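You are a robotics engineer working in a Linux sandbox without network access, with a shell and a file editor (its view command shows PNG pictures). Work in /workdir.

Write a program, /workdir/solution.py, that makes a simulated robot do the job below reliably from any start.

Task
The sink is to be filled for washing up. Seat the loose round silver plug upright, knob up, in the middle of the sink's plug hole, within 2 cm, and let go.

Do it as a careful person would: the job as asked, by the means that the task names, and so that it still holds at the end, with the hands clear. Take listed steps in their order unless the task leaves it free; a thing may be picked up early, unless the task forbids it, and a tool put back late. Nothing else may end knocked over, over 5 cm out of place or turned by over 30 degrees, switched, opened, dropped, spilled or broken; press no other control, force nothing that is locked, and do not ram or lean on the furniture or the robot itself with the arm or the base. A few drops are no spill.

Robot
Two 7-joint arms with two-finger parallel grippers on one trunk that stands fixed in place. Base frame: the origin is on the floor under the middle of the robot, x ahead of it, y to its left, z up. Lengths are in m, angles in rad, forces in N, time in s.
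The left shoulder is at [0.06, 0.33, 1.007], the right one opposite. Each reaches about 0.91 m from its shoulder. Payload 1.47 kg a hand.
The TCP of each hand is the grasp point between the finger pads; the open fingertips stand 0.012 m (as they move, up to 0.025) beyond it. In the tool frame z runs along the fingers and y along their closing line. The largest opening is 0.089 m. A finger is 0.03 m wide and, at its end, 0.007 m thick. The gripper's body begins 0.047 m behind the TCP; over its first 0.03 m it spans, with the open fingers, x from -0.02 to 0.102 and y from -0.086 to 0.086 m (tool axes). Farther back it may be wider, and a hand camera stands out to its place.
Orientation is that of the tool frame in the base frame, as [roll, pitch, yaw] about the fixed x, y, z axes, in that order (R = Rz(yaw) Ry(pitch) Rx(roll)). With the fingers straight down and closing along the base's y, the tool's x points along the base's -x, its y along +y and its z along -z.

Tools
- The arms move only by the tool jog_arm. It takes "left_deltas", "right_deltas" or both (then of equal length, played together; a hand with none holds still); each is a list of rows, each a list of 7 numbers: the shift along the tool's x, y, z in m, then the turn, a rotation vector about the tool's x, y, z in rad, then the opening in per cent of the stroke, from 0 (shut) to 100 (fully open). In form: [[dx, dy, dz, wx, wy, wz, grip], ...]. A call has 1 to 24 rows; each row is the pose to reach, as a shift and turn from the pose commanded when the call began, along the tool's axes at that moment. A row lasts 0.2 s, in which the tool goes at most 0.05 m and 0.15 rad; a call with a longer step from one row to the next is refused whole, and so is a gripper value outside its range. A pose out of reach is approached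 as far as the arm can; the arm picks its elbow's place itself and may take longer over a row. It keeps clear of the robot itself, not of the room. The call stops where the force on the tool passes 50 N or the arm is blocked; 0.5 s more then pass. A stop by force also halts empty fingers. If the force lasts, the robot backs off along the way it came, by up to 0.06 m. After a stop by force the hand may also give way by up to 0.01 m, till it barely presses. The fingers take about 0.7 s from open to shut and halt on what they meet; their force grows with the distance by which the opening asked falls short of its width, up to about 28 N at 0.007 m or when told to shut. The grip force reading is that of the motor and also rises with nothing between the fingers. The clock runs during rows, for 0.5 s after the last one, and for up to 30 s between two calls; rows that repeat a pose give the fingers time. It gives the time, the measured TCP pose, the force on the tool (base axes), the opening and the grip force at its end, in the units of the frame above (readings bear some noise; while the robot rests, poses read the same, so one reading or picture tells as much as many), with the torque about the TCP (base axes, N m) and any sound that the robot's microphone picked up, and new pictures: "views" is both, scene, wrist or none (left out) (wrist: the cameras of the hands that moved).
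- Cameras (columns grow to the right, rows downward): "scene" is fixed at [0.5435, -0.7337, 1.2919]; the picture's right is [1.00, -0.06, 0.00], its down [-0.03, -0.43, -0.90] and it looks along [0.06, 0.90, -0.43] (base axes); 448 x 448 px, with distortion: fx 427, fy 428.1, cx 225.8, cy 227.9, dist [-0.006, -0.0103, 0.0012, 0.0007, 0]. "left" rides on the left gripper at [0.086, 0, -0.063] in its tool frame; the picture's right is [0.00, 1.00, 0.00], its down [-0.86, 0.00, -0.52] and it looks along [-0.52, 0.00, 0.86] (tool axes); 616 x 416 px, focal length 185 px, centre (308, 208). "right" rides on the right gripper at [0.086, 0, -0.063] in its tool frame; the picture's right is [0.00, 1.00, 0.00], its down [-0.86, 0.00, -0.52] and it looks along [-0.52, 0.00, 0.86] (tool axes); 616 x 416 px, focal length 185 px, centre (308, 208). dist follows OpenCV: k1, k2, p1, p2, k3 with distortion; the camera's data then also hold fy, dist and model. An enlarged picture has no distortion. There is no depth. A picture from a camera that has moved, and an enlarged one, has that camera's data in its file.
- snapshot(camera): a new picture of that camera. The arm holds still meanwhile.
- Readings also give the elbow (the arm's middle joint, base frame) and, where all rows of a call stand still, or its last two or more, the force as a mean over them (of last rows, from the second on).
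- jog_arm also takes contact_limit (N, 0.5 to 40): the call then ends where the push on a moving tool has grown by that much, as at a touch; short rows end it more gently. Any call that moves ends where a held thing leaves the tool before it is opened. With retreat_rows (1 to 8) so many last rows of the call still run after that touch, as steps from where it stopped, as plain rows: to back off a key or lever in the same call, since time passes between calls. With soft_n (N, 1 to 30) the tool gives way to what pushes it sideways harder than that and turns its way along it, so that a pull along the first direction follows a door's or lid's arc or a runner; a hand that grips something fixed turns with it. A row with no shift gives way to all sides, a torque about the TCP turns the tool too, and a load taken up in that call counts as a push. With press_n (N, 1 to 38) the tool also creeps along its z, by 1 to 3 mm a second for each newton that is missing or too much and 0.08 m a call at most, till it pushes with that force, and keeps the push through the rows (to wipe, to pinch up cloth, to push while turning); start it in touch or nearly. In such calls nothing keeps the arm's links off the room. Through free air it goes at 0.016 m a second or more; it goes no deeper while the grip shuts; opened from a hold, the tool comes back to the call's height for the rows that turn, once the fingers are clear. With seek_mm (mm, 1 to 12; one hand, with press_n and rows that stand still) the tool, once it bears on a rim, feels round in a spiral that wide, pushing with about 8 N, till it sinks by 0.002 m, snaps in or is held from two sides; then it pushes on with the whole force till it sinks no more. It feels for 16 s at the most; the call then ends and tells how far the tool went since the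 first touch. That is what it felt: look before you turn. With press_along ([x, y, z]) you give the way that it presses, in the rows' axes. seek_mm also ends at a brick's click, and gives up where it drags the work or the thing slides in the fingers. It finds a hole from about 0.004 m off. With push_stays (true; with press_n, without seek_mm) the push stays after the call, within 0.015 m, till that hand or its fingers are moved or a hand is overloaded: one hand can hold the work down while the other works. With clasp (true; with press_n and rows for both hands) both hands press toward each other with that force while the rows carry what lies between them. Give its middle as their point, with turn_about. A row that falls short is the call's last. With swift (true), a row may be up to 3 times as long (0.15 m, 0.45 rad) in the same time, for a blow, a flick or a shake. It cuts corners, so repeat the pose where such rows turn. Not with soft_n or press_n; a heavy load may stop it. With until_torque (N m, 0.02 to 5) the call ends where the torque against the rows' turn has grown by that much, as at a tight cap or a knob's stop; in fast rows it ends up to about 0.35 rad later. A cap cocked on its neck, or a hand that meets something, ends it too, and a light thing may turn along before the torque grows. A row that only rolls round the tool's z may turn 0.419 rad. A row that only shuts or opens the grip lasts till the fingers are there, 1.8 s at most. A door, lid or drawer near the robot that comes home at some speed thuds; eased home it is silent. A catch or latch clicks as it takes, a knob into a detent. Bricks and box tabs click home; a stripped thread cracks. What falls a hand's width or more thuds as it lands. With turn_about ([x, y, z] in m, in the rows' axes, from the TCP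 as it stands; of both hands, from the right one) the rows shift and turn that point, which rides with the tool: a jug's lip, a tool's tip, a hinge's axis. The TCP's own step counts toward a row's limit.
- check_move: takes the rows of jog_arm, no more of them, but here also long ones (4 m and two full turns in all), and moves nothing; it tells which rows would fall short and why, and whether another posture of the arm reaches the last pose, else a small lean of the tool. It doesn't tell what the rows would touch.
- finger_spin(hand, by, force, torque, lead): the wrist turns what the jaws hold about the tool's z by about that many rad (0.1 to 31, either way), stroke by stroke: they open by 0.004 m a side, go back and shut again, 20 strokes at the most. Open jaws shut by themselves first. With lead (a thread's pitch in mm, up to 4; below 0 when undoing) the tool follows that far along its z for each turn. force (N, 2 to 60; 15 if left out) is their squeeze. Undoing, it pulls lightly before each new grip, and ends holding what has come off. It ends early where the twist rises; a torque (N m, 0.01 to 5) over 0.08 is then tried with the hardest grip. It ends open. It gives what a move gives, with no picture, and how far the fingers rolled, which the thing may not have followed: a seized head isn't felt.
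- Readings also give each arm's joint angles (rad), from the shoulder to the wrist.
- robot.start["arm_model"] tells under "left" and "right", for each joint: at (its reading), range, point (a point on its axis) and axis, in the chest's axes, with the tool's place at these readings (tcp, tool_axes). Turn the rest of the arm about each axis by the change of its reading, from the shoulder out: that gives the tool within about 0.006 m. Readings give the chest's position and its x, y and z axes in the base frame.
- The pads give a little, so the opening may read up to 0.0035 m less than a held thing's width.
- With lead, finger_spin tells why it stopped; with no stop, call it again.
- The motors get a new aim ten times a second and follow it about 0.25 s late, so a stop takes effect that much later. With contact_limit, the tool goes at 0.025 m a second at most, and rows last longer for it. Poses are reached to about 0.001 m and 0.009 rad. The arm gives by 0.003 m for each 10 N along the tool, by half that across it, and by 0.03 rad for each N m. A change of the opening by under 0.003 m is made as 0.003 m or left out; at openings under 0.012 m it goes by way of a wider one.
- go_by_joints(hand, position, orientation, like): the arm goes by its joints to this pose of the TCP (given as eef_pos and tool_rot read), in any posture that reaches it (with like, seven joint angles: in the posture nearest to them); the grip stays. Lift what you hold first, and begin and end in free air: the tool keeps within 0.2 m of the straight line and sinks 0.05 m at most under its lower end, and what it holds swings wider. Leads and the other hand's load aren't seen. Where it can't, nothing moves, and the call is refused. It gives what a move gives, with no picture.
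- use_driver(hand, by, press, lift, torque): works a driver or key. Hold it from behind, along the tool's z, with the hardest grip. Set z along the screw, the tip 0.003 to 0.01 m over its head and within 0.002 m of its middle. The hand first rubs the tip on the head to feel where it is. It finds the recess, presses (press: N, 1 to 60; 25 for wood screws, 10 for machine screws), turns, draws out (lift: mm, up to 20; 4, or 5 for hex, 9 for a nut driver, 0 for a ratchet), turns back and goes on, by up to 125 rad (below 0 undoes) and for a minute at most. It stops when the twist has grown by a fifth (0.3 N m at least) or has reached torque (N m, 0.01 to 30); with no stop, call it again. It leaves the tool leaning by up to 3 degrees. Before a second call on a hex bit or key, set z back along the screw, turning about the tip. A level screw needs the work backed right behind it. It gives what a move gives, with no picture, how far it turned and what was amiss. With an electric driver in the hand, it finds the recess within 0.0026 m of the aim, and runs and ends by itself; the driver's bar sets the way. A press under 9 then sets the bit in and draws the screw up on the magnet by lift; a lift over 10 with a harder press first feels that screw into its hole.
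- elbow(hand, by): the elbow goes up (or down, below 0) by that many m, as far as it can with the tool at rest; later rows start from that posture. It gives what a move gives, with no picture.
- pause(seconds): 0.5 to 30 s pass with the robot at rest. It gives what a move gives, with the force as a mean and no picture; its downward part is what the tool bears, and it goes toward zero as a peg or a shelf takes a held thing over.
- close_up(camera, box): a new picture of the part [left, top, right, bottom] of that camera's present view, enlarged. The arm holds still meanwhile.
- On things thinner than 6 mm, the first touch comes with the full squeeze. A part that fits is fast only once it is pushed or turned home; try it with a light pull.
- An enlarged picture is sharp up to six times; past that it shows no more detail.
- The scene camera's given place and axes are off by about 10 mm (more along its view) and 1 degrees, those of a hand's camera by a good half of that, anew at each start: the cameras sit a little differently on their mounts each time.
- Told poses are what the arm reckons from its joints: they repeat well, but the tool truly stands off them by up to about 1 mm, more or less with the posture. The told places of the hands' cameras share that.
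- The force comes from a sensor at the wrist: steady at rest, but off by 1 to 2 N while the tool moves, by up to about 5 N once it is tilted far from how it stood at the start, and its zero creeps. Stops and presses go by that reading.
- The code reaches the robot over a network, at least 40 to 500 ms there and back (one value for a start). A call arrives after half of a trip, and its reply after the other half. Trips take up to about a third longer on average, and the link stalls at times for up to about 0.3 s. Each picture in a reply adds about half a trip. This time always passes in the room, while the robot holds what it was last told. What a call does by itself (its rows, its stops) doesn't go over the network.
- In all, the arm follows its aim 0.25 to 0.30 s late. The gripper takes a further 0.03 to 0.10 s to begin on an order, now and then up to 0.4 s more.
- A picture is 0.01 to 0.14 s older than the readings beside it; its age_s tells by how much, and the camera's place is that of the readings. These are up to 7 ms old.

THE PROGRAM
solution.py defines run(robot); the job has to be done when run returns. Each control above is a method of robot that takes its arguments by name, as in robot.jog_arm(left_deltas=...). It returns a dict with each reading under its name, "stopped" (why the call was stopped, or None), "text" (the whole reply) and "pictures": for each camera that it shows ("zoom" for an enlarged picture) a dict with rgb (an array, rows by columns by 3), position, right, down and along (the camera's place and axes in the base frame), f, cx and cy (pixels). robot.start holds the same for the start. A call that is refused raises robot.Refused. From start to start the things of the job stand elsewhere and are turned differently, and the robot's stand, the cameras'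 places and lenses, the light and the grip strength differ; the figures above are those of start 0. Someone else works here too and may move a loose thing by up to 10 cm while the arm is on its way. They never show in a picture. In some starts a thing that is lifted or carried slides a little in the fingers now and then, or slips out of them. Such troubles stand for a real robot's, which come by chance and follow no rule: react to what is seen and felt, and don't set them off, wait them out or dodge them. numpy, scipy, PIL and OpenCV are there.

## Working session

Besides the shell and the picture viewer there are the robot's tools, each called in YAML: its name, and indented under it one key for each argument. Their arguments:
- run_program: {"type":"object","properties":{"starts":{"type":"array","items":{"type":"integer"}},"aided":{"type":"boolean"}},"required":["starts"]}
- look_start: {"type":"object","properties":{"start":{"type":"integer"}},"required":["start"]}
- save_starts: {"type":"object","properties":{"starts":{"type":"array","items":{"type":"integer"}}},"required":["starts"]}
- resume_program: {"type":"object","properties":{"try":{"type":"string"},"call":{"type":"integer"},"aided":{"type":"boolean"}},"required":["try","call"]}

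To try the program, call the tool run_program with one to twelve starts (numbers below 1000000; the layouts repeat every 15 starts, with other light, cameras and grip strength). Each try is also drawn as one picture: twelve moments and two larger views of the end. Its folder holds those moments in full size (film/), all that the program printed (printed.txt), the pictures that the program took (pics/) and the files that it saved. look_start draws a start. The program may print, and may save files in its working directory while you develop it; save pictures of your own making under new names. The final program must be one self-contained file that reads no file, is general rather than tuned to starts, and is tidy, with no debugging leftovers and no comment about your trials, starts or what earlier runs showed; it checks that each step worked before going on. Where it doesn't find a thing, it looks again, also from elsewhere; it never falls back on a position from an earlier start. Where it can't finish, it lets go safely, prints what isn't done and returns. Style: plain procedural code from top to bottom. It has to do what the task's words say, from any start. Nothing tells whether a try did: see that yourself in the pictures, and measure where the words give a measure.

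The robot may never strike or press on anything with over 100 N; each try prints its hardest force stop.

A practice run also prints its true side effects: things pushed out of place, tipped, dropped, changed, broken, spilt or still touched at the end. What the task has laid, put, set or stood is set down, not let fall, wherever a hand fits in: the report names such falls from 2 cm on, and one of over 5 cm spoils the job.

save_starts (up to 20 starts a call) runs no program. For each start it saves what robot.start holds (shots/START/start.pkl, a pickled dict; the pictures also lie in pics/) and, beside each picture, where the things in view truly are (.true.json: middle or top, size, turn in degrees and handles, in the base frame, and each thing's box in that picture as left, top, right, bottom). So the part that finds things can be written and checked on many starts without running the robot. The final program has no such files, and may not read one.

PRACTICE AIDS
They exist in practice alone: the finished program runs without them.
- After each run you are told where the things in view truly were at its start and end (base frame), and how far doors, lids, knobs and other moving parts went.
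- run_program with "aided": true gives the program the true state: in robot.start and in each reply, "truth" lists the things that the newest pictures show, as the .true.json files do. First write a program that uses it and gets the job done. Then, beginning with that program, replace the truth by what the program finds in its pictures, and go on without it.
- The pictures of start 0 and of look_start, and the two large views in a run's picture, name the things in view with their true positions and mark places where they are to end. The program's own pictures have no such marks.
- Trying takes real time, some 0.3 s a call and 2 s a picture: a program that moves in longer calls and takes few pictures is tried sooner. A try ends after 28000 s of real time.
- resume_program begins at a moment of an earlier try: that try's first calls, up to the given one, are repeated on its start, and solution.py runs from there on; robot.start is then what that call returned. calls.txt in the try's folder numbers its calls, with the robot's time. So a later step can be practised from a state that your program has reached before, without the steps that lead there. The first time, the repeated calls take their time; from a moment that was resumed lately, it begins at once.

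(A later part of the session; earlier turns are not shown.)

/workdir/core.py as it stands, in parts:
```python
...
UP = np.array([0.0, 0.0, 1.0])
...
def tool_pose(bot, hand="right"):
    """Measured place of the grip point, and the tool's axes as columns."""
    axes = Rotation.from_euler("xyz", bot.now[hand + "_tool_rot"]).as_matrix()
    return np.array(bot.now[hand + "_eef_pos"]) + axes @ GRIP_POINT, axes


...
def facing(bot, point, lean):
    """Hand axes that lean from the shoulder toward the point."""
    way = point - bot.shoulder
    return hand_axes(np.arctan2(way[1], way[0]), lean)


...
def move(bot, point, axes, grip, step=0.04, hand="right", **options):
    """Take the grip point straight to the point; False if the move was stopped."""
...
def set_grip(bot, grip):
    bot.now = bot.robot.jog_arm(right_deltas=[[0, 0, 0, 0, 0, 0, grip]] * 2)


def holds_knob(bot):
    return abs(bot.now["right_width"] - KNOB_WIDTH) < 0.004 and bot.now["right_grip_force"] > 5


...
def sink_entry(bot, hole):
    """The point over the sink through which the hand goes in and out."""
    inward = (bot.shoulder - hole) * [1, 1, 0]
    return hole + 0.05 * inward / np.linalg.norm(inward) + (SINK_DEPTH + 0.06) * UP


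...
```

run_program:
  starts: [11,13,14,16,17,18,20,23,24,25]

```text
start 11: the program ran to its end; ended at 73 s after 43 calls; force stops 0; side effects: none; picture: runs/009_start11/film.png
truly, at the start (base frame, m): plug middle [0.655, 0.069, 0.925], turned 0.0 degrees; kitchen sink plug hole top [0.823, -0.225, 0.74], turned -90.0 degrees; microwave door middle [0.708, 0.556, 0.991], turned to 0.0 degrees (shut 0.0, open 100.0); microwave power dial middle [0.68, 0.326, 1.044], turned to 180.0 degrees (shut 0.0, open 180.0); microwave timer dial middle [0.68, 0.326, 0.947], turned to -0.0 degrees (shut 0.0, open 300.0)
truly, at the end (base frame, m): plug middle [0.827, -0.224, 0.755], turned -28.0 degrees; kitchen sink plug hole top [0.823, -0.225, 0.74], turned -90.0 degrees; microwave door middle [0.708, 0.556, 0.991], turned to 0.0 degrees (shut 0.0, open 100.0); microwave power dial middle [0.68, 0.326, 1.044], turned to 180.0 degrees (shut 0.0, open 180.0); tub of dish soap middle [0.887, -0.605, 0.932], turned 0.0 degrees; microwave timer dial middle [0.68, 0.326, 0.947], turned to -0.0 degrees (shut 0.0, open 300.0)
truly, parts that move: microwave door turns from 0 (shut) to 100 (open) degrees: 0 at the start, 0 to 0 on the way, 0 at the end; microwave power dial turns from 0 (shut) to 180 (open) degrees: 180 at the start, 180 to 180 on the way, 180 at the end; microwave timer dial turns from 0 (shut) to 300 (open) degrees: -0 at the start, -0 to -0 on the way, -0 at the end; tap spout turns from 0 (shut) to 60 (open) degrees: 60 at the start, 60 to 60 on the way, 60 at the end; tap lever turns from 0 (shut) to 40 (open) degrees: 0 at the start, 0 to 0 on the way, 0 at the end
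hole [ 0.8233 -0.2237  0.742 ]; plug [0.6544 0.07   0.9328]; grip True [0.6525 0.0693 0.9346] dz -4.3 lean 14.0 0.0199; carry False 36.9 [0.652 0.068 0.975]; The plug slipped from the fingers; looking again.
plug [0.6559 0.0696 0.9328]; grip True [0.6545 0.0681 0.9345] dz -4.6 lean 14.0 0.0199; carry True 61.8 ; seat dz 3.4; plug [ 0.827  -0.2228  0.7649]; Done: the plug stands knob up, 4 mm from the middle of the plug hole.

start 13: the program ran to its end; ended at 51 s after 31 calls; force stops 0; side effects: none; picture: runs/009_start13/film.png
truly, at the start (base frame, m): plug middle [0.655, 0.069, 0.925], turned 0.0 degrees; kitchen sink plug hole top [0.823, -0.225, 0.74], turned -90.0 degrees; microwave door middle [0.708, 0.556, 0.991], turned to 0.0 degrees (shut 0.0, open 100.0); microwave power dial middle [0.68, 0.326, 1.044], turned to 180.0 degrees (shut 0.0, open 180.0); microwave timer dial middle [0.68, 0.326, 0.947], turned to -0.0 degrees (shut 0.0, open 300.0)
truly, at the end (base frame, m): plug middle [0.824, -0.225, 0.755], turned -28.0 degrees; kitchen sink plug hole top [0.823, -0.225, 0.74], turned -90.0 degrees; tap lever middle [1.028, -0.285, 0.982], turned to 0.0 degrees (shut 0.0, open 40.0); tap spout middle [0.989, -0.292, 1.182], turned to 60.0 degrees (shut 0.0, open 60.0); microwave door middle [0.708, 0.556, 0.991], turned to 0.0 degrees (shut 0.0, open 100.0); tub of dish soap middle [0.761, -0.605, 0.932], turned 0.0 degrees; microwave power dial middle [0.68, 0.326, 1.044], turned to 180.0 degrees (shut 0.0, open 180.0); microwave timer dial middle [0.68, 0.326, 0.947], turned to -0.0 degrees (shut 0.0, open 300.0)
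truly, parts that move: microwave door turns from 0 (shut) to 100 (open) degrees: 0 at the start, 0 to 0 on the way, 0 at the end; microwave power dial turns from 0 (shut) to 180 (open) degrees: 180 at the start, 180 to 180 on the way, 180 at the end; microwave timer dial turns from 0 (shut) to 300 (open) degrees: -0 at the start, -0 to -0 on the way, -0 at the end; tap spout turns from 0 (shut) to 60 (open) degrees: 60 at the start, 60 to 60 on the way, 60 at the end; tap lever turns from 0 (shut) to 40 (open) degrees: 0 at the start, 0 to 0 on the way, 0 at the end
hole [ 0.823  -0.225   0.7389]; plug [0.6548 0.0687 0.9317]; grip True [0.6562 0.0677 0.9338] dz -4.3 lean 13.5 0.0201; carry True 39.7 ; seat dz -4.3; plug [ 0.8235 -0.2263  0.7621]; Done: the plug stands knob up, 1 mm from the middle of the plug hole.

start 14: the program ran to its end; ended at 51 s after 30 calls; force stops 0; side effects: none; picture: runs/009_start14/film.png
truly, at the start (base frame, m): plug middle [0.655, 0.069, 0.925], turned 0.0 degrees; kitchen sink plug hole top [0.823, -0.225, 0.74], turned -90.0 degrees; microwave door middle [0.708, 0.556, 0.991], turned to 0.0 degrees (shut 0.0, open 100.0); microwave power dial middle [0.68, 0.326, 1.044], turned to 180.0 degrees (shut 0.0, open 180.0); microwave timer dial middle [0.68, 0.326, 0.947], turned to -0.0 degrees (shut 0.0, open 300.0)
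truly, at the end (base frame, m): plug middle [0.825, -0.224, 0.754], turned -28.0 degrees; kitchen sink plug hole top [0.823, -0.225, 0.74], turned -90.0 degrees; tap lever middle [1.028, -0.285, 0.982], turned to 0.0 degrees (shut 0.0, open 40.0); tap spout middle [0.989, -0.292, 1.182], turned to 60.0 degrees (shut 0.0, open 60.0); microwave door middle [0.708, 0.556, 0.991], turned to 0.0 degrees (shut 0.0, open 100.0); tub of dish soap middle [0.761, -0.605, 0.932], turned 0.0 degrees; microwave power dial middle [0.68, 0.326, 1.044], turned to 180.0 degrees (shut 0.0, open 180.0); microwave timer dial middle [0.68, 0.326, 0.947], turned to -0.0 degrees (shut 0.0, open 300.0)
truly, parts that move: microwave door turns from 0 (shut) to 100 (open) degrees: 0 at the start, 0 to 0 on the way, 0 at the end; microwave power dial turns from 0 (shut) to 180 (open) degrees: 180 at the start, 180 to 180 on the way, 180 at the end; microwave timer dial turns from 0 (shut) to 300 (open) degrees: -0 at the start, -0 to -0 on the way, -0 at the end; tap spout turns from 0 (shut) to 60 (open) degrees: 60 at the start, 60 to 60 on the way, 60 at the end; tap lever turns from 0 (shut) to 40 (open) degrees: 0 at the start, 0 to 0 on the way, 0 at the end
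hole [ 0.8245 -0.2238  0.7416]; plug [0.6554 0.0704 0.9337]; grip True [0.6552 0.0692 0.9344] dz -4.1 lean 14.0 0.0204; carry True 39.3 ; seat dz -1.1; plug [ 0.8257 -0.2228  0.7647]; Done: the plug stands knob up, 2 mm from the middle of the plug hole.

start 16: the program ran to its end; ended at 66 s after 31 calls; force stops 0; side effects: none; picture: runs/009_start16/film.png
truly, at the start (base frame, m): plug middle [0.655, 0.019, 0.925], turned 0.0 degrees; kitchen sink plug hole top [0.823, -0.275, 0.74], turned -90.0 degrees; microwave power dial middle [0.68, 0.276, 1.044], turned to 180.0 degrees (shut 0.0, open 180.0); microwave timer dial middle [0.68, 0.276, 0.947], turned to -0.0 degrees (shut 0.0, open 300.0)
truly, at the end (base frame, m): plug middle [0.826, -0.275, 0.755], turned -28.0 degrees; kitchen sink plug hole top [0.823, -0.275, 0.74], turned -90.0 degrees; tap spout middle [0.989, -0.342, 1.182], turned to 60.0 degrees (shut 0.0, open 60.0); microwave power dial middle [0.68, 0.276, 1.044], turned to 180.0 degrees (shut 0.0, open 180.0); microwave door middle [0.708, 0.506, 0.991], turned to 0.0 degrees (shut 0.0, open 100.0); microwave timer dial middle [0.68, 0.276, 0.947], turned to -0.0 degrees (shut 0.0, open 300.0)
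truly, parts that move: microwave power dial turns from 0 (shut) to 180 (open) degrees: 180 at the start, 180 to 180 on the way, 180 at the end; microwave timer dial turns from 0 (shut) to 300 (open) degrees: -0 at the start, -0 to -0 on the way, -0 at the end; microwave door turns from 0 (shut) to 100 (open) degrees: 0 at the start, 0 to 0 on the way, 0 at the end; tap spout turns from 0 (shut) to 60 (open) degrees: 60 at the start, 60 to 60 on the way, 60 at the end; tap lever turns from 0 (shut) to 40 (open) degrees: 0 at the start, 0 to 0 on the way, 0 at the end
hole [ 0.8227 -0.2751  0.7403]; plug [0.6537 0.0192 0.9309]; grip True [0.6527 0.0182 0.9339] dz -5.0 lean 12.5 0.0204; carry True 53.1 ; seat dz -5.2; plug [ 0.8243 -0.2755  0.7645]; Done: the plug stands knob up, 2 mm from the middle of the plug hole.

start 17: the program ran to its end; ended at 63 s after 30 calls; force stops 0; side effects: none; picture: runs/009_start17/film.png
truly, at the start (base frame, m): plug middle [0.655, 0.069, 0.925], turned 0.0 degrees; kitchen sink plug hole top [0.823, -0.225, 0.74], turned -90.0 degrees; microwave door middle [0.708, 0.556, 0.991], turned to 0.0 degrees (shut 0.0, open 100.0); microwave power dial middle [0.68, 0.326, 1.044], turned to 180.0 degrees (shut 0.0, open 180.0); microwave timer dial middle [0.68, 0.326, 0.947], turned to -0.0 degrees (shut 0.0, open 300.0)
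truly, at the end (base frame, m): plug middle [0.822, -0.225, 0.755], turned -28.0 degrees; kitchen sink plug hole top [0.823, -0.225, 0.74], turned -90.0 degrees; tap lever middle [1.028, -0.285, 0.982], turned to 0.0 degrees (shut 0.0, open 40.0); tap spout middle [0.989, -0.292, 1.182], turned to 60.0 degrees (shut 0.0, open 60.0); microwave door middle [0.708, 0.556, 0.991], turned to 0.0 degrees (shut 0.0, open 100.0); tub of dish soap middle [0.747, -0.605, 0.932], turned 0.0 degrees; microwave power dial middle [0.68, 0.326, 1.044], turned to 180.0 degrees (shut 0.0, open 180.0); microwave timer dial middle [0.68, 0.326, 0.947], turned to -0.0 degrees (shut 0.0, open 300.0)
truly, parts that move: microwave door turns from 0 (shut) to 100 (open) degrees: 0 at the start, 0 to 0 on the way, 0 at the end; microwave power dial turns from 0 (shut) to 180 (open) degrees: 180 at the start, 180 to 180 on the way, 180 at the end; microwave timer dial turns from 0 (shut) to 300 (open) degrees: -0 at the start, -0 to -0 on the way, -0 at the end; tap spout turns from 0 (shut) to 60 (open) degrees: 60 at the start, 60 to 60 on the way, 60 at the end; tap lever turns from 0 (shut) to 40 (open) degrees: 0 at the start, 0 to 0 on the way, 0 at the end
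hole [ 0.8227 -0.2242  0.7399]; plug [0.6543 0.0698 0.9312]; grip True [0.6552 0.0696 0.9333] dz -4.3 lean 13.5 0.02; carry True 49.4 ; seat dz -4.4; plug [ 0.8214 -0.2256  0.7614]; Done: the plug stands knob up, 2 mm from the middle of the plug hole.

start 18: the program ran to its end; ended at 88 s after 54 calls; force stops 0; side effects: none; picture: runs/009_start18/film.png
truly, at the start (base frame, m): plug middle [0.655, 0.019, 0.925], turned 0.0 degrees; kitchen sink plug hole top [0.823, -0.275, 0.74], turned -90.0 degrees; microwave power dial middle [0.68, 0.276, 1.044], turned to 180.0 degrees (shut 0.0, open 180.0); microwave timer dial middle [0.68, 0.276, 0.947], turned to -0.0 degrees (shut 0.0, open 300.0)
truly, at the end (base frame, m): plug middle [0.823, -0.276, 0.754], turned -32.0 degrees; kitchen sink plug hole top [0.823, -0.275, 0.74], turned -90.0 degrees; tap spout middle [0.989, -0.342, 1.182], turned to 60.0 degrees (shut 0.0, open 60.0); microwave power dial middle [0.68, 0.276, 1.044], turned to 180.0 degrees (shut 0.0, open 180.0); microwave door middle [0.708, 0.506, 0.991], turned to 0.0 degrees (shut 0.0, open 100.0)
truly, parts that move: microwave power dial turns from 0 (shut) to 180 (open) degrees: 180 at the start, 180 to 180 on the way, 180 at the end; microwave timer dial turns from 0 (shut) to 300 (open) degrees: -0 at the start, -0 to -0 on the way, -0 at the end; microwave door turns from 0 (shut) to 100 (open) degrees: 0 at the start, 0 to 0 on the way, 0 at the end; tap spout turns from 0 (shut) to 60 (open) degrees: 60 at the start, 60 to 60 on the way, 60 at the end; tap lever turns from 0 (shut) to 40 (open) degrees: 0 at the start, 0 to 0 on the way, 0 at the end
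hole [ 0.823  -0.2753  0.7402]; plug [0.6548 0.0187 0.9307]; grip True [0.6559 0.0186 0.9339] dz -5.4 lean 12.5 0.0203; carry False 36.8 [0.656 0.018 0.974]; The plug slipped from the fingers; looking again.
plug [0.6582 0.0184 0.9315]; grip True [0.6583 0.0178 0.9333] dz -4.5 lean 12.5 0.0199; carry False 53.4 [0.658 0.017 0.974]; The plug slipped from the fingers; looking again.
plug [0.6615 0.0153 0.9316]; grip True [0.6628 0.0156 0.9342] dz -5.7 lean 12.5 0.0203; carry True 77.0 ; seat dz -4.2; plug [ 0.8221 -0.2758  0.7693]; Done: the plug stands knob up, 1 mm from the middle of the plug hole.

start 20: the program ran to its end; ended at 52 s after 31 calls; force stops 0; side effects: none; picture: runs/009_start20/film.png
truly, at the start (base frame, m): plug middle [0.705, 0.069, 0.925], turned 0.0 degrees; kitchen sink plug hole top [0.873, -0.225, 0.74], turned -90.0 degrees; microwave door middle [0.758, 0.556, 0.991], turned to 0.0 degrees (shut 0.0, open 100.0); microwave power dial middle [0.73, 0.326, 1.044], turned to 180.0 degrees (shut 0.0, open 180.0)
truly, at the end (base frame, m): plug middle [0.875, -0.225, 0.755], turned -27.0 degrees; kitchen sink plug hole top [0.873, -0.225, 0.74], turned -90.0 degrees; tap lever middle [1.078, -0.285, 0.982], turned to 0.0 degrees (shut 0.0, open 40.0); tap spout middle [1.039, -0.292, 1.182], turned to 60.0 degrees (shut 0.0, open 60.0); microwave door middle [0.758, 0.556, 0.991], turned to 0.0 degrees (shut 0.0, open 100.0); microwave power dial middle [0.73, 0.326, 1.044], turned to 180.0 degrees (shut 0.0, open 180.0)
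truly, parts that move: microwave door turns from 0 (shut) to 100 (open) degrees: 0 at the start, 0 to 0 on the way, 0 at the end; microwave power dial turns from 0 (shut) to 180 (open) degrees: 180 at the start, 180 to 180 on the way, 180 at the end; microwave timer dial turns from 0 (shut) to 300 (open) degrees: -0 at the start, -0 to -0 on the way, -0 at the end; tap lever turns from 0 (shut) to 40 (open) degrees: 0 at the start, 0 to 0 on the way, 0 at the end; tap spout turns from 0 (shut) to 60 (open) degrees: 60 at the start, 60 to 60 on the way, 60 at the end
hole [ 0.8729 -0.2251  0.7404]; plug [0.7056 0.0696 0.9307]; grip True [0.705  0.0684 0.9331] dz -2.4 lean 26.5 0.0205; carry True 41.4 ; seat dz -4.1; plug [ 0.8747 -0.2257  0.7619]; Done: the plug stands knob up, 2 mm from the middle of the plug hole.

start 23: the program ran to its end; ended at 67 s after 32 calls; force stops 0; side effects: none; picture: runs/009_start23/film.png
truly, at the start (base frame, m): plug middle [0.705, 0.069, 0.925], turned 0.0 degrees; kitchen sink plug hole top [0.873, -0.225, 0.74], turned -90.0 degrees; microwave power dial middle [0.73, 0.326, 1.044], turned to 180.0 degrees (shut 0.0, open 180.0)
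truly, at the end (base frame, m): plug middle [0.875, -0.226, 0.755], turned -26.0 degrees; kitchen sink plug hole top [0.873, -0.225, 0.74], turned -90.0 degrees; microwave power dial middle [0.73, 0.326, 1.044], turned to 180.0 degrees (shut 0.0, open 180.0)
truly, parts that move: microwave power dial turns from 0 (shut) to 180 (open) degrees: 180 at the start, 180 to 180 on the way, 180 at the end; microwave timer dial turns from 0 (shut) to 300 (open) degrees: -0 at the start, -0 to -0 on the way, -0 at the end; tap lever turns from 0 (shut) to 40 (open) degrees: 0 at the start, 0 to 0 on the way, 0 at the end
hole [ 0.8722 -0.2249  0.7401]; plug [0.7047 0.0699 0.9292]; grip True [0.7046 0.0681 0.9329] dz -2.4 lean 26.5 0.0203; carry True 54.2 ; seat dz -3.6; plug [ 0.8736 -0.2264  0.7637]; Done: the plug stands knob up, 2 mm from the middle of the plug hole.

start 24: the program ran to its end; ended at 79 s after 73 calls; force stops 0; side effects: wash sink drain1 plug tipped; wash sink drain1 plug was dropped, not set down; picture: runs/009_start24/film.png
truly, at the start (base frame, m): plug middle [0.655, 0.069, 0.925], turned 0.0 degrees; kitchen sink plug hole top [0.823, -0.225, 0.74], turned -90.0 degrees; microwave door middle [0.708, 0.556, 0.991], turned to 0.0 degrees (shut 0.0, open 100.0); microwave power dial middle [0.68, 0.326, 1.044], turned to 180.0 degrees (shut 0.0, open 180.0); microwave timer dial middle [0.68, 0.326, 0.947], turned to -0.0 degrees (shut 0.0, open 300.0)
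truly, at the end (base frame, m): plug middle [0.677, -0.352, 0.757], turned 115.0 degrees; kitchen sink plug hole top [0.823, -0.225, 0.74], turned -90.0 degrees; tap lever middle [1.028, -0.285, 0.982], turned to 0.0 degrees (shut 0.0, open 40.0); tap spout middle [0.989, -0.292, 1.182], turned to 60.0 degrees (shut 0.0, open 60.0); tub of dish soap middle [0.848, -0.605, 0.932], turned 0.0 degrees; microwave door middle [0.708, 0.556, 0.991], turned to 0.0 degrees (shut 0.0, open 100.0); microwave power dial middle [0.68, 0.326, 1.044], turned to 180.0 degrees (shut 0.0, open 180.0); microwave timer dial middle [0.68, 0.326, 0.947], turned to -0.0 degrees (shut 0.0, open 300.0)
truly, parts that move: microwave door turns from 0 (shut) to 100 (open) degrees: 0 at the start, 0 to 0 on the way, 0 at the end; microwave power dial turns from 0 (shut) to 180 (open) degrees: 180 at the start, 180 to 180 on the way, 180 at the end; microwave timer dial turns from 0 (shut) to 300 (open) degrees: -0 at the start, -0 to -0 on the way, -0 at the end; tap spout turns from 0 (shut) to 60 (open) degrees: 60 at the start, 60 to 60 on the way, 60 at the end; tap lever turns from 0 (shut) to 40 (open) degrees: 0 at the start, 0 to 0 on the way, 0 at the end
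hole [ 0.8239 -0.2251  0.741 ]; plug [0.6549 0.0692 0.9334]; grip True [0.6556 0.0693 0.9361] dz -6.3 lean 14.0 0.0199; NOTE 40.6 ['heard: thud', 'stopped in row 5 (right hand): the held thing left the tool; the commanded pose is now the measured one']
carry False 40.6 [ 0.709 -0.066  0.976]; The plug slipped from the fingers; looking again.
Not done: the plug is not seated, because the plug was not found standing knob up.

start 25: the program ran to its end; ended at 49 s after 30 calls; force stops 0; side effects: none; picture: runs/009_start25/film.png
truly, at the start (base frame, m): plug middle [0.655, 0.019, 0.925], turned 0.0 degrees; kitchen sink plug hole top [0.823, -0.275, 0.74], turned -90.0 degrees; microwave door middle [0.708, 0.506, 0.991], turned to 0.0 degrees (shut 0.0, open 100.0); microwave power dial middle [0.68, 0.276, 1.044], turned to 180.0 degrees (shut 0.0, open 180.0); microwave timer dial middle [0.68, 0.276, 0.947], turned to -0.0 degrees (shut 0.0, open 300.0)
truly, at the end (base frame, m): plug middle [0.824, -0.275, 0.754], turned -32.0 degrees; kitchen sink plug hole top [0.823, -0.275, 0.74], turned -90.0 degrees; tap lever middle [1.028, -0.335, 0.982], turned to 0.0 degrees (shut 0.0, open 40.0); tap spout middle [0.989, -0.342, 1.182], turned to 60.0 degrees (shut 0.0, open 60.0); microwave door middle [0.708, 0.506, 0.991], turned to 0.0 degrees (shut 0.0, open 100.0); microwave timer dial middle [0.68, 0.276, 0.947], turned to -0.0 degrees (shut 0.0, open 300.0)
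truly, parts that move: microwave door turns from 0 (shut) to 100 (open) degrees: 0 at the start, 0 to 0 on the way, 0 at the end; microwave power dial turns from 0 (shut) to 180 (open) degrees: 180 at the start, 180 to 180 on the way, 180 at the end; microwave timer dial turns from 0 (shut) to 300 (open) degrees: -0 at the start, -0 to -0 on the way, -0 at the end; tap lever turns from 0 (shut) to 40 (open) degrees: 0 at the start, 0 to 0 on the way, 0 at the end; tap spout turns from 0 (shut) to 60 (open) degrees: 60 at the start, 60 to 60 on the way, 60 at the end
hole [ 0.8226 -0.2757  0.7395]; plug [0.6545 0.0177 0.932 ]; grip True [0.6557 0.0172 0.9336] dz -5.0 lean 12.5 0.0203; carry True 38.9 ; seat dz 0.0; plug [ 0.8226 -0.2764  0.762 ]; Done: the plug stands knob up, 1 mm from the middle of the plug hole.
```

```bash
cd /workdir; grep -n -A14 "w 0.0199" runs/009_start24/log.txt | head -8 | cut -c1-260; cat > drop_tail.py <<'E'


_carry=carry;_n=[0]
def carry(bot,knob,lean,hole):
    _n[0]+=1
    if _n[0]>1: return _carry(bot,knob,lean,hole)
    p,R=tool_pose(bot);move(bot,p+0.045*UP,R,0,0.012)
    if not holds_knob(bot): _n[0]=0;return False
    move(bot,sink_entry(bot,hole)+[0,0.06,0],facing(bot,hole,lean),0);set_grip(bot,50);bot.robot.pause(seconds=1);return False
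E
cat core.py drop_tail.py log_tail.py > solution.py
```

```text
30:jog_arm 2 37.3 [0.6566, 0.07, 0.9485] [3.14, -0.245, 0.588] F [0.4, 0.8, 1.5] w 0.0199 27.9 [0.557, 0.73, 0.058, 1.124, -0.049, 1.044, 0.028] []
31:jog_arm 4 38.9 [0.6561, 0.0691, 0.9928] [3.142, -0.242, 0.593] F [0.3, -0.2, -1.2] w 0.0199 28.0 [0.555, 0.726, 0.063, 1.004, -0.047, 1.171, 0.016] []
32-jog_arm 10 40.6 [0.7092, -0.0662, 0.9948] [3.14, -0.25, 0.387] F [-0.1, -0.3, -0.2] w 0.0 22.8 [0.382, 0.63, 0.005, 1.155, -0.005, 1.107, 0.002] ['heard: thud', 'stopped in row 5 (right hand): the held thing left the tool; the commanded pose is now the meas
33-jog_arm 4 42.2 [0.7092, -0.0663, 1.0444] [3.138, -0.248, 0.386] F [0.1, -0.1, -0.8] w 0.036 0.1 [0.384, 0.654, 0.007, 0.974, -0.007, 1.265, 0.003] []
34-jog_arm 3 43.7 [0.6154, -0.0532, 1.1173] [3.14, -0.545, 0.464] F [1.1, -0.6, -1.3] w 0.0883 0.1 [0.417, 0.082, 0.047, 1.726, -0.007, 0.787, 0.003] []
35-  fit [0.16 0.14 0.27]
36-measure 3 [ 0.464 -0.632  0.771] None
37-  fit [0.57 0.31 0.45]
```

View /workdir/runs/009_start24/film.png

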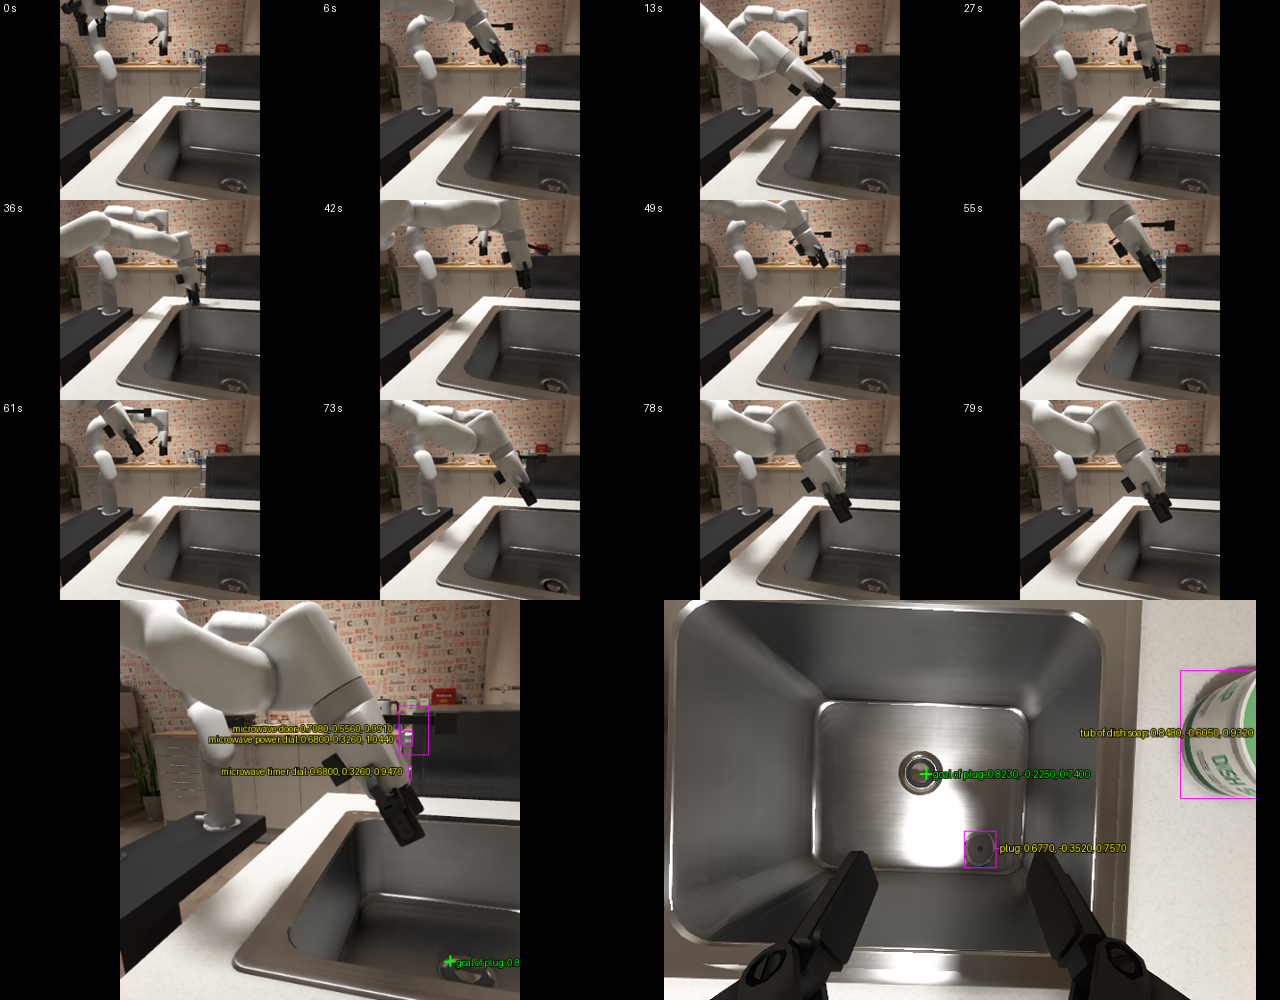

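run_program:
  starts: [13,20]

```text
start 13: the program ran to its end; ended at 77 s after 45 calls; force stops 0; side effects: none; picture: runs/010_start13/film.png
truly, at the start (base frame, m): plug middle [0.655, 0.069, 0.925], turned 0.0 degrees; kitchen sink plug hole top [0.823, -0.225, 0.74], turned -90.0 degrees; microwave door middle [0.708, 0.556, 0.991], turned to 0.0 degrees (shut 0.0, open 100.0); microwave power dial middle [0.68, 0.326, 1.044], turned to 180.0 degrees (shut 0.0, open 180.0); microwave timer dial middle [0.68, 0.326, 0.947], turned to -0.0 degrees (shut 0.0, open 300.0)
truly, at the end (base frame, m): plug middle [0.824, -0.225, 0.754], turned -30.0 degrees; kitchen sink plug hole top [0.823, -0.225, 0.74], turned -90.0 degrees; tap lever middle [1.028, -0.285, 0.982], turned to 0.0 degrees (shut 0.0, open 40.0); tap spout middle [0.989, -0.292, 1.182], turned to 60.0 degrees (shut 0.0, open 60.0); microwave door middle [0.708, 0.556, 0.991], turned to 0.0 degrees (shut 0.0, open 100.0); tub of dish soap middle [0.761, -0.605, 0.932], turned 0.0 degrees; microwave power dial middle [0.68, 0.326, 1.044], turned to 180.0 degrees (shut 0.0, open 180.0); microwave timer dial middle [0.68, 0.326, 0.947], turned to -0.0 degrees (shut 0.0, open 300.0)
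truly, parts that move: microwave door turns from 0 (shut) to 100 (open) degrees: 0 at the start, 0 to 0 on the way, 0 at the end; microwave power dial turns from 0 (shut) to 180 (open) degrees: 180 at the start, 180 to 180 on the way, 180 at the end; microwave timer dial turns from 0 (shut) to 300 (open) degrees: -0 at the start, -0 to -0 on the way, -0 at the end; tap spout turns from 0 (shut) to 60 (open) degrees: 60 at the start, 60 to 60 on the way, 60 at the end; tap lever turns from 0 (shut) to 40 (open) degrees: 0 at the start, 0 to 0 on the way, 0 at the end; left sink unit sink cupboard door turns from 0 (shut) to 94 (open) degrees: 0 at the start, 0 to 0 on the way, 0 at the end
hole [ 0.8229 -0.225   0.7389]; plug [0.6544 0.0685 0.9312]; grip True [0.6565 0.0678 0.9346] dz -5.1 lean 13.5 0.0201; NOTE 36.3 ['heard: thud']
carry False 36.3 [ 0.774 -0.171  0.975]; The plug slipped from the fingers; looking again.
NOTE 39.4 ['right hand out of reach, approached as far as the arm can: row 4 (row 4: the arm is stretched; short by 0.011 m and 0.0 rad)']
plug [ 0.7912 -0.1672  0.7595]; grip True [ 0.7904 -0.1685  0.7614] dz -5.0 lean 13.5 0.0201; carry True 65.5 ; seat dz -7.0; plug [ 0.8237 -0.2251  0.7607]; Done: the plug stands knob up, 1 mm from the middle of the plug hole.

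start 20: the program ran to its end; ended at 76 s after 47 calls; force stops 0; side effects: none; picture: runs/010_start20/film.png
truly, at the start (base frame, m): plug middle [0.705, 0.069, 0.925], turned 0.0 degrees; kitchen sink plug hole top [0.873, -0.225, 0.74], turned -90.0 degrees; microwave door middle [0.758, 0.556, 0.991], turned to 0.0 degrees (shut 0.0, open 100.0); microwave power dial middle [0.73, 0.326, 1.044], turned to 180.0 degrees (shut 0.0, open 180.0)
truly, at the end (base frame, m): plug middle [0.875, -0.224, 0.754], turned -39.0 degrees; kitchen sink plug hole top [0.873, -0.225, 0.74], turned -90.0 degrees; tap lever middle [1.078, -0.285, 0.982], turned to 0.0 degrees (shut 0.0, open 40.0); tap spout middle [1.039, -0.292, 1.182], turned to 60.0 degrees (shut 0.0, open 60.0); microwave door middle [0.758, 0.556, 0.991], turned to 0.0 degrees (shut 0.0, open 100.0); microwave power dial middle [0.73, 0.326, 1.044], turned to 180.0 degrees (shut 0.0, open 180.0)
truly, parts that move: microwave door turns from 0 (shut) to 100 (open) degrees: 0 at the start, 0 to 0 on the way, 0 at the end; microwave power dial turns from 0 (shut) to 180 (open) degrees: 180 at the start, 180 to 180 on the way, 180 at the end; microwave timer dial turns from 0 (shut) to 300 (open) degrees: -0 at the start, -0 to -0 on the way, -0 at the end; tap lever turns from 0 (shut) to 40 (open) degrees: 0 at the start, 0 to 0 on the way, 0 at the end; tap spout turns from 0 (shut) to 60 (open) degrees: 60 at the start, 60 to 60 on the way, 60 at the end; left sink unit sink cupboard door turns from 0 (shut) to 94 (open) degrees: 0 at the start, 0 to 0 on the way, 0 at the end
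hole [ 0.8731 -0.2252  0.7405]; plug [0.7054 0.0699 0.9316]; grip True [0.705  0.068  0.9333] dz -2.7 lean 26.5 0.0205; NOTE 37.0 ['heard: thud']
carry False 37.0 [ 0.824 -0.17   0.975]; The plug slipped from the fingers; looking again.
plug [ 0.8173 -0.1817  0.7601]; grip True [ 0.8157 -0.1815  0.7609] dz -2.8 lean 26.5 0.0207; carry True 65.3 ; seat dz -4.5; plug [ 0.8747 -0.2248  0.761 ]; Done: the plug stands knob up, 2 mm from the middle of the plug hole.
```

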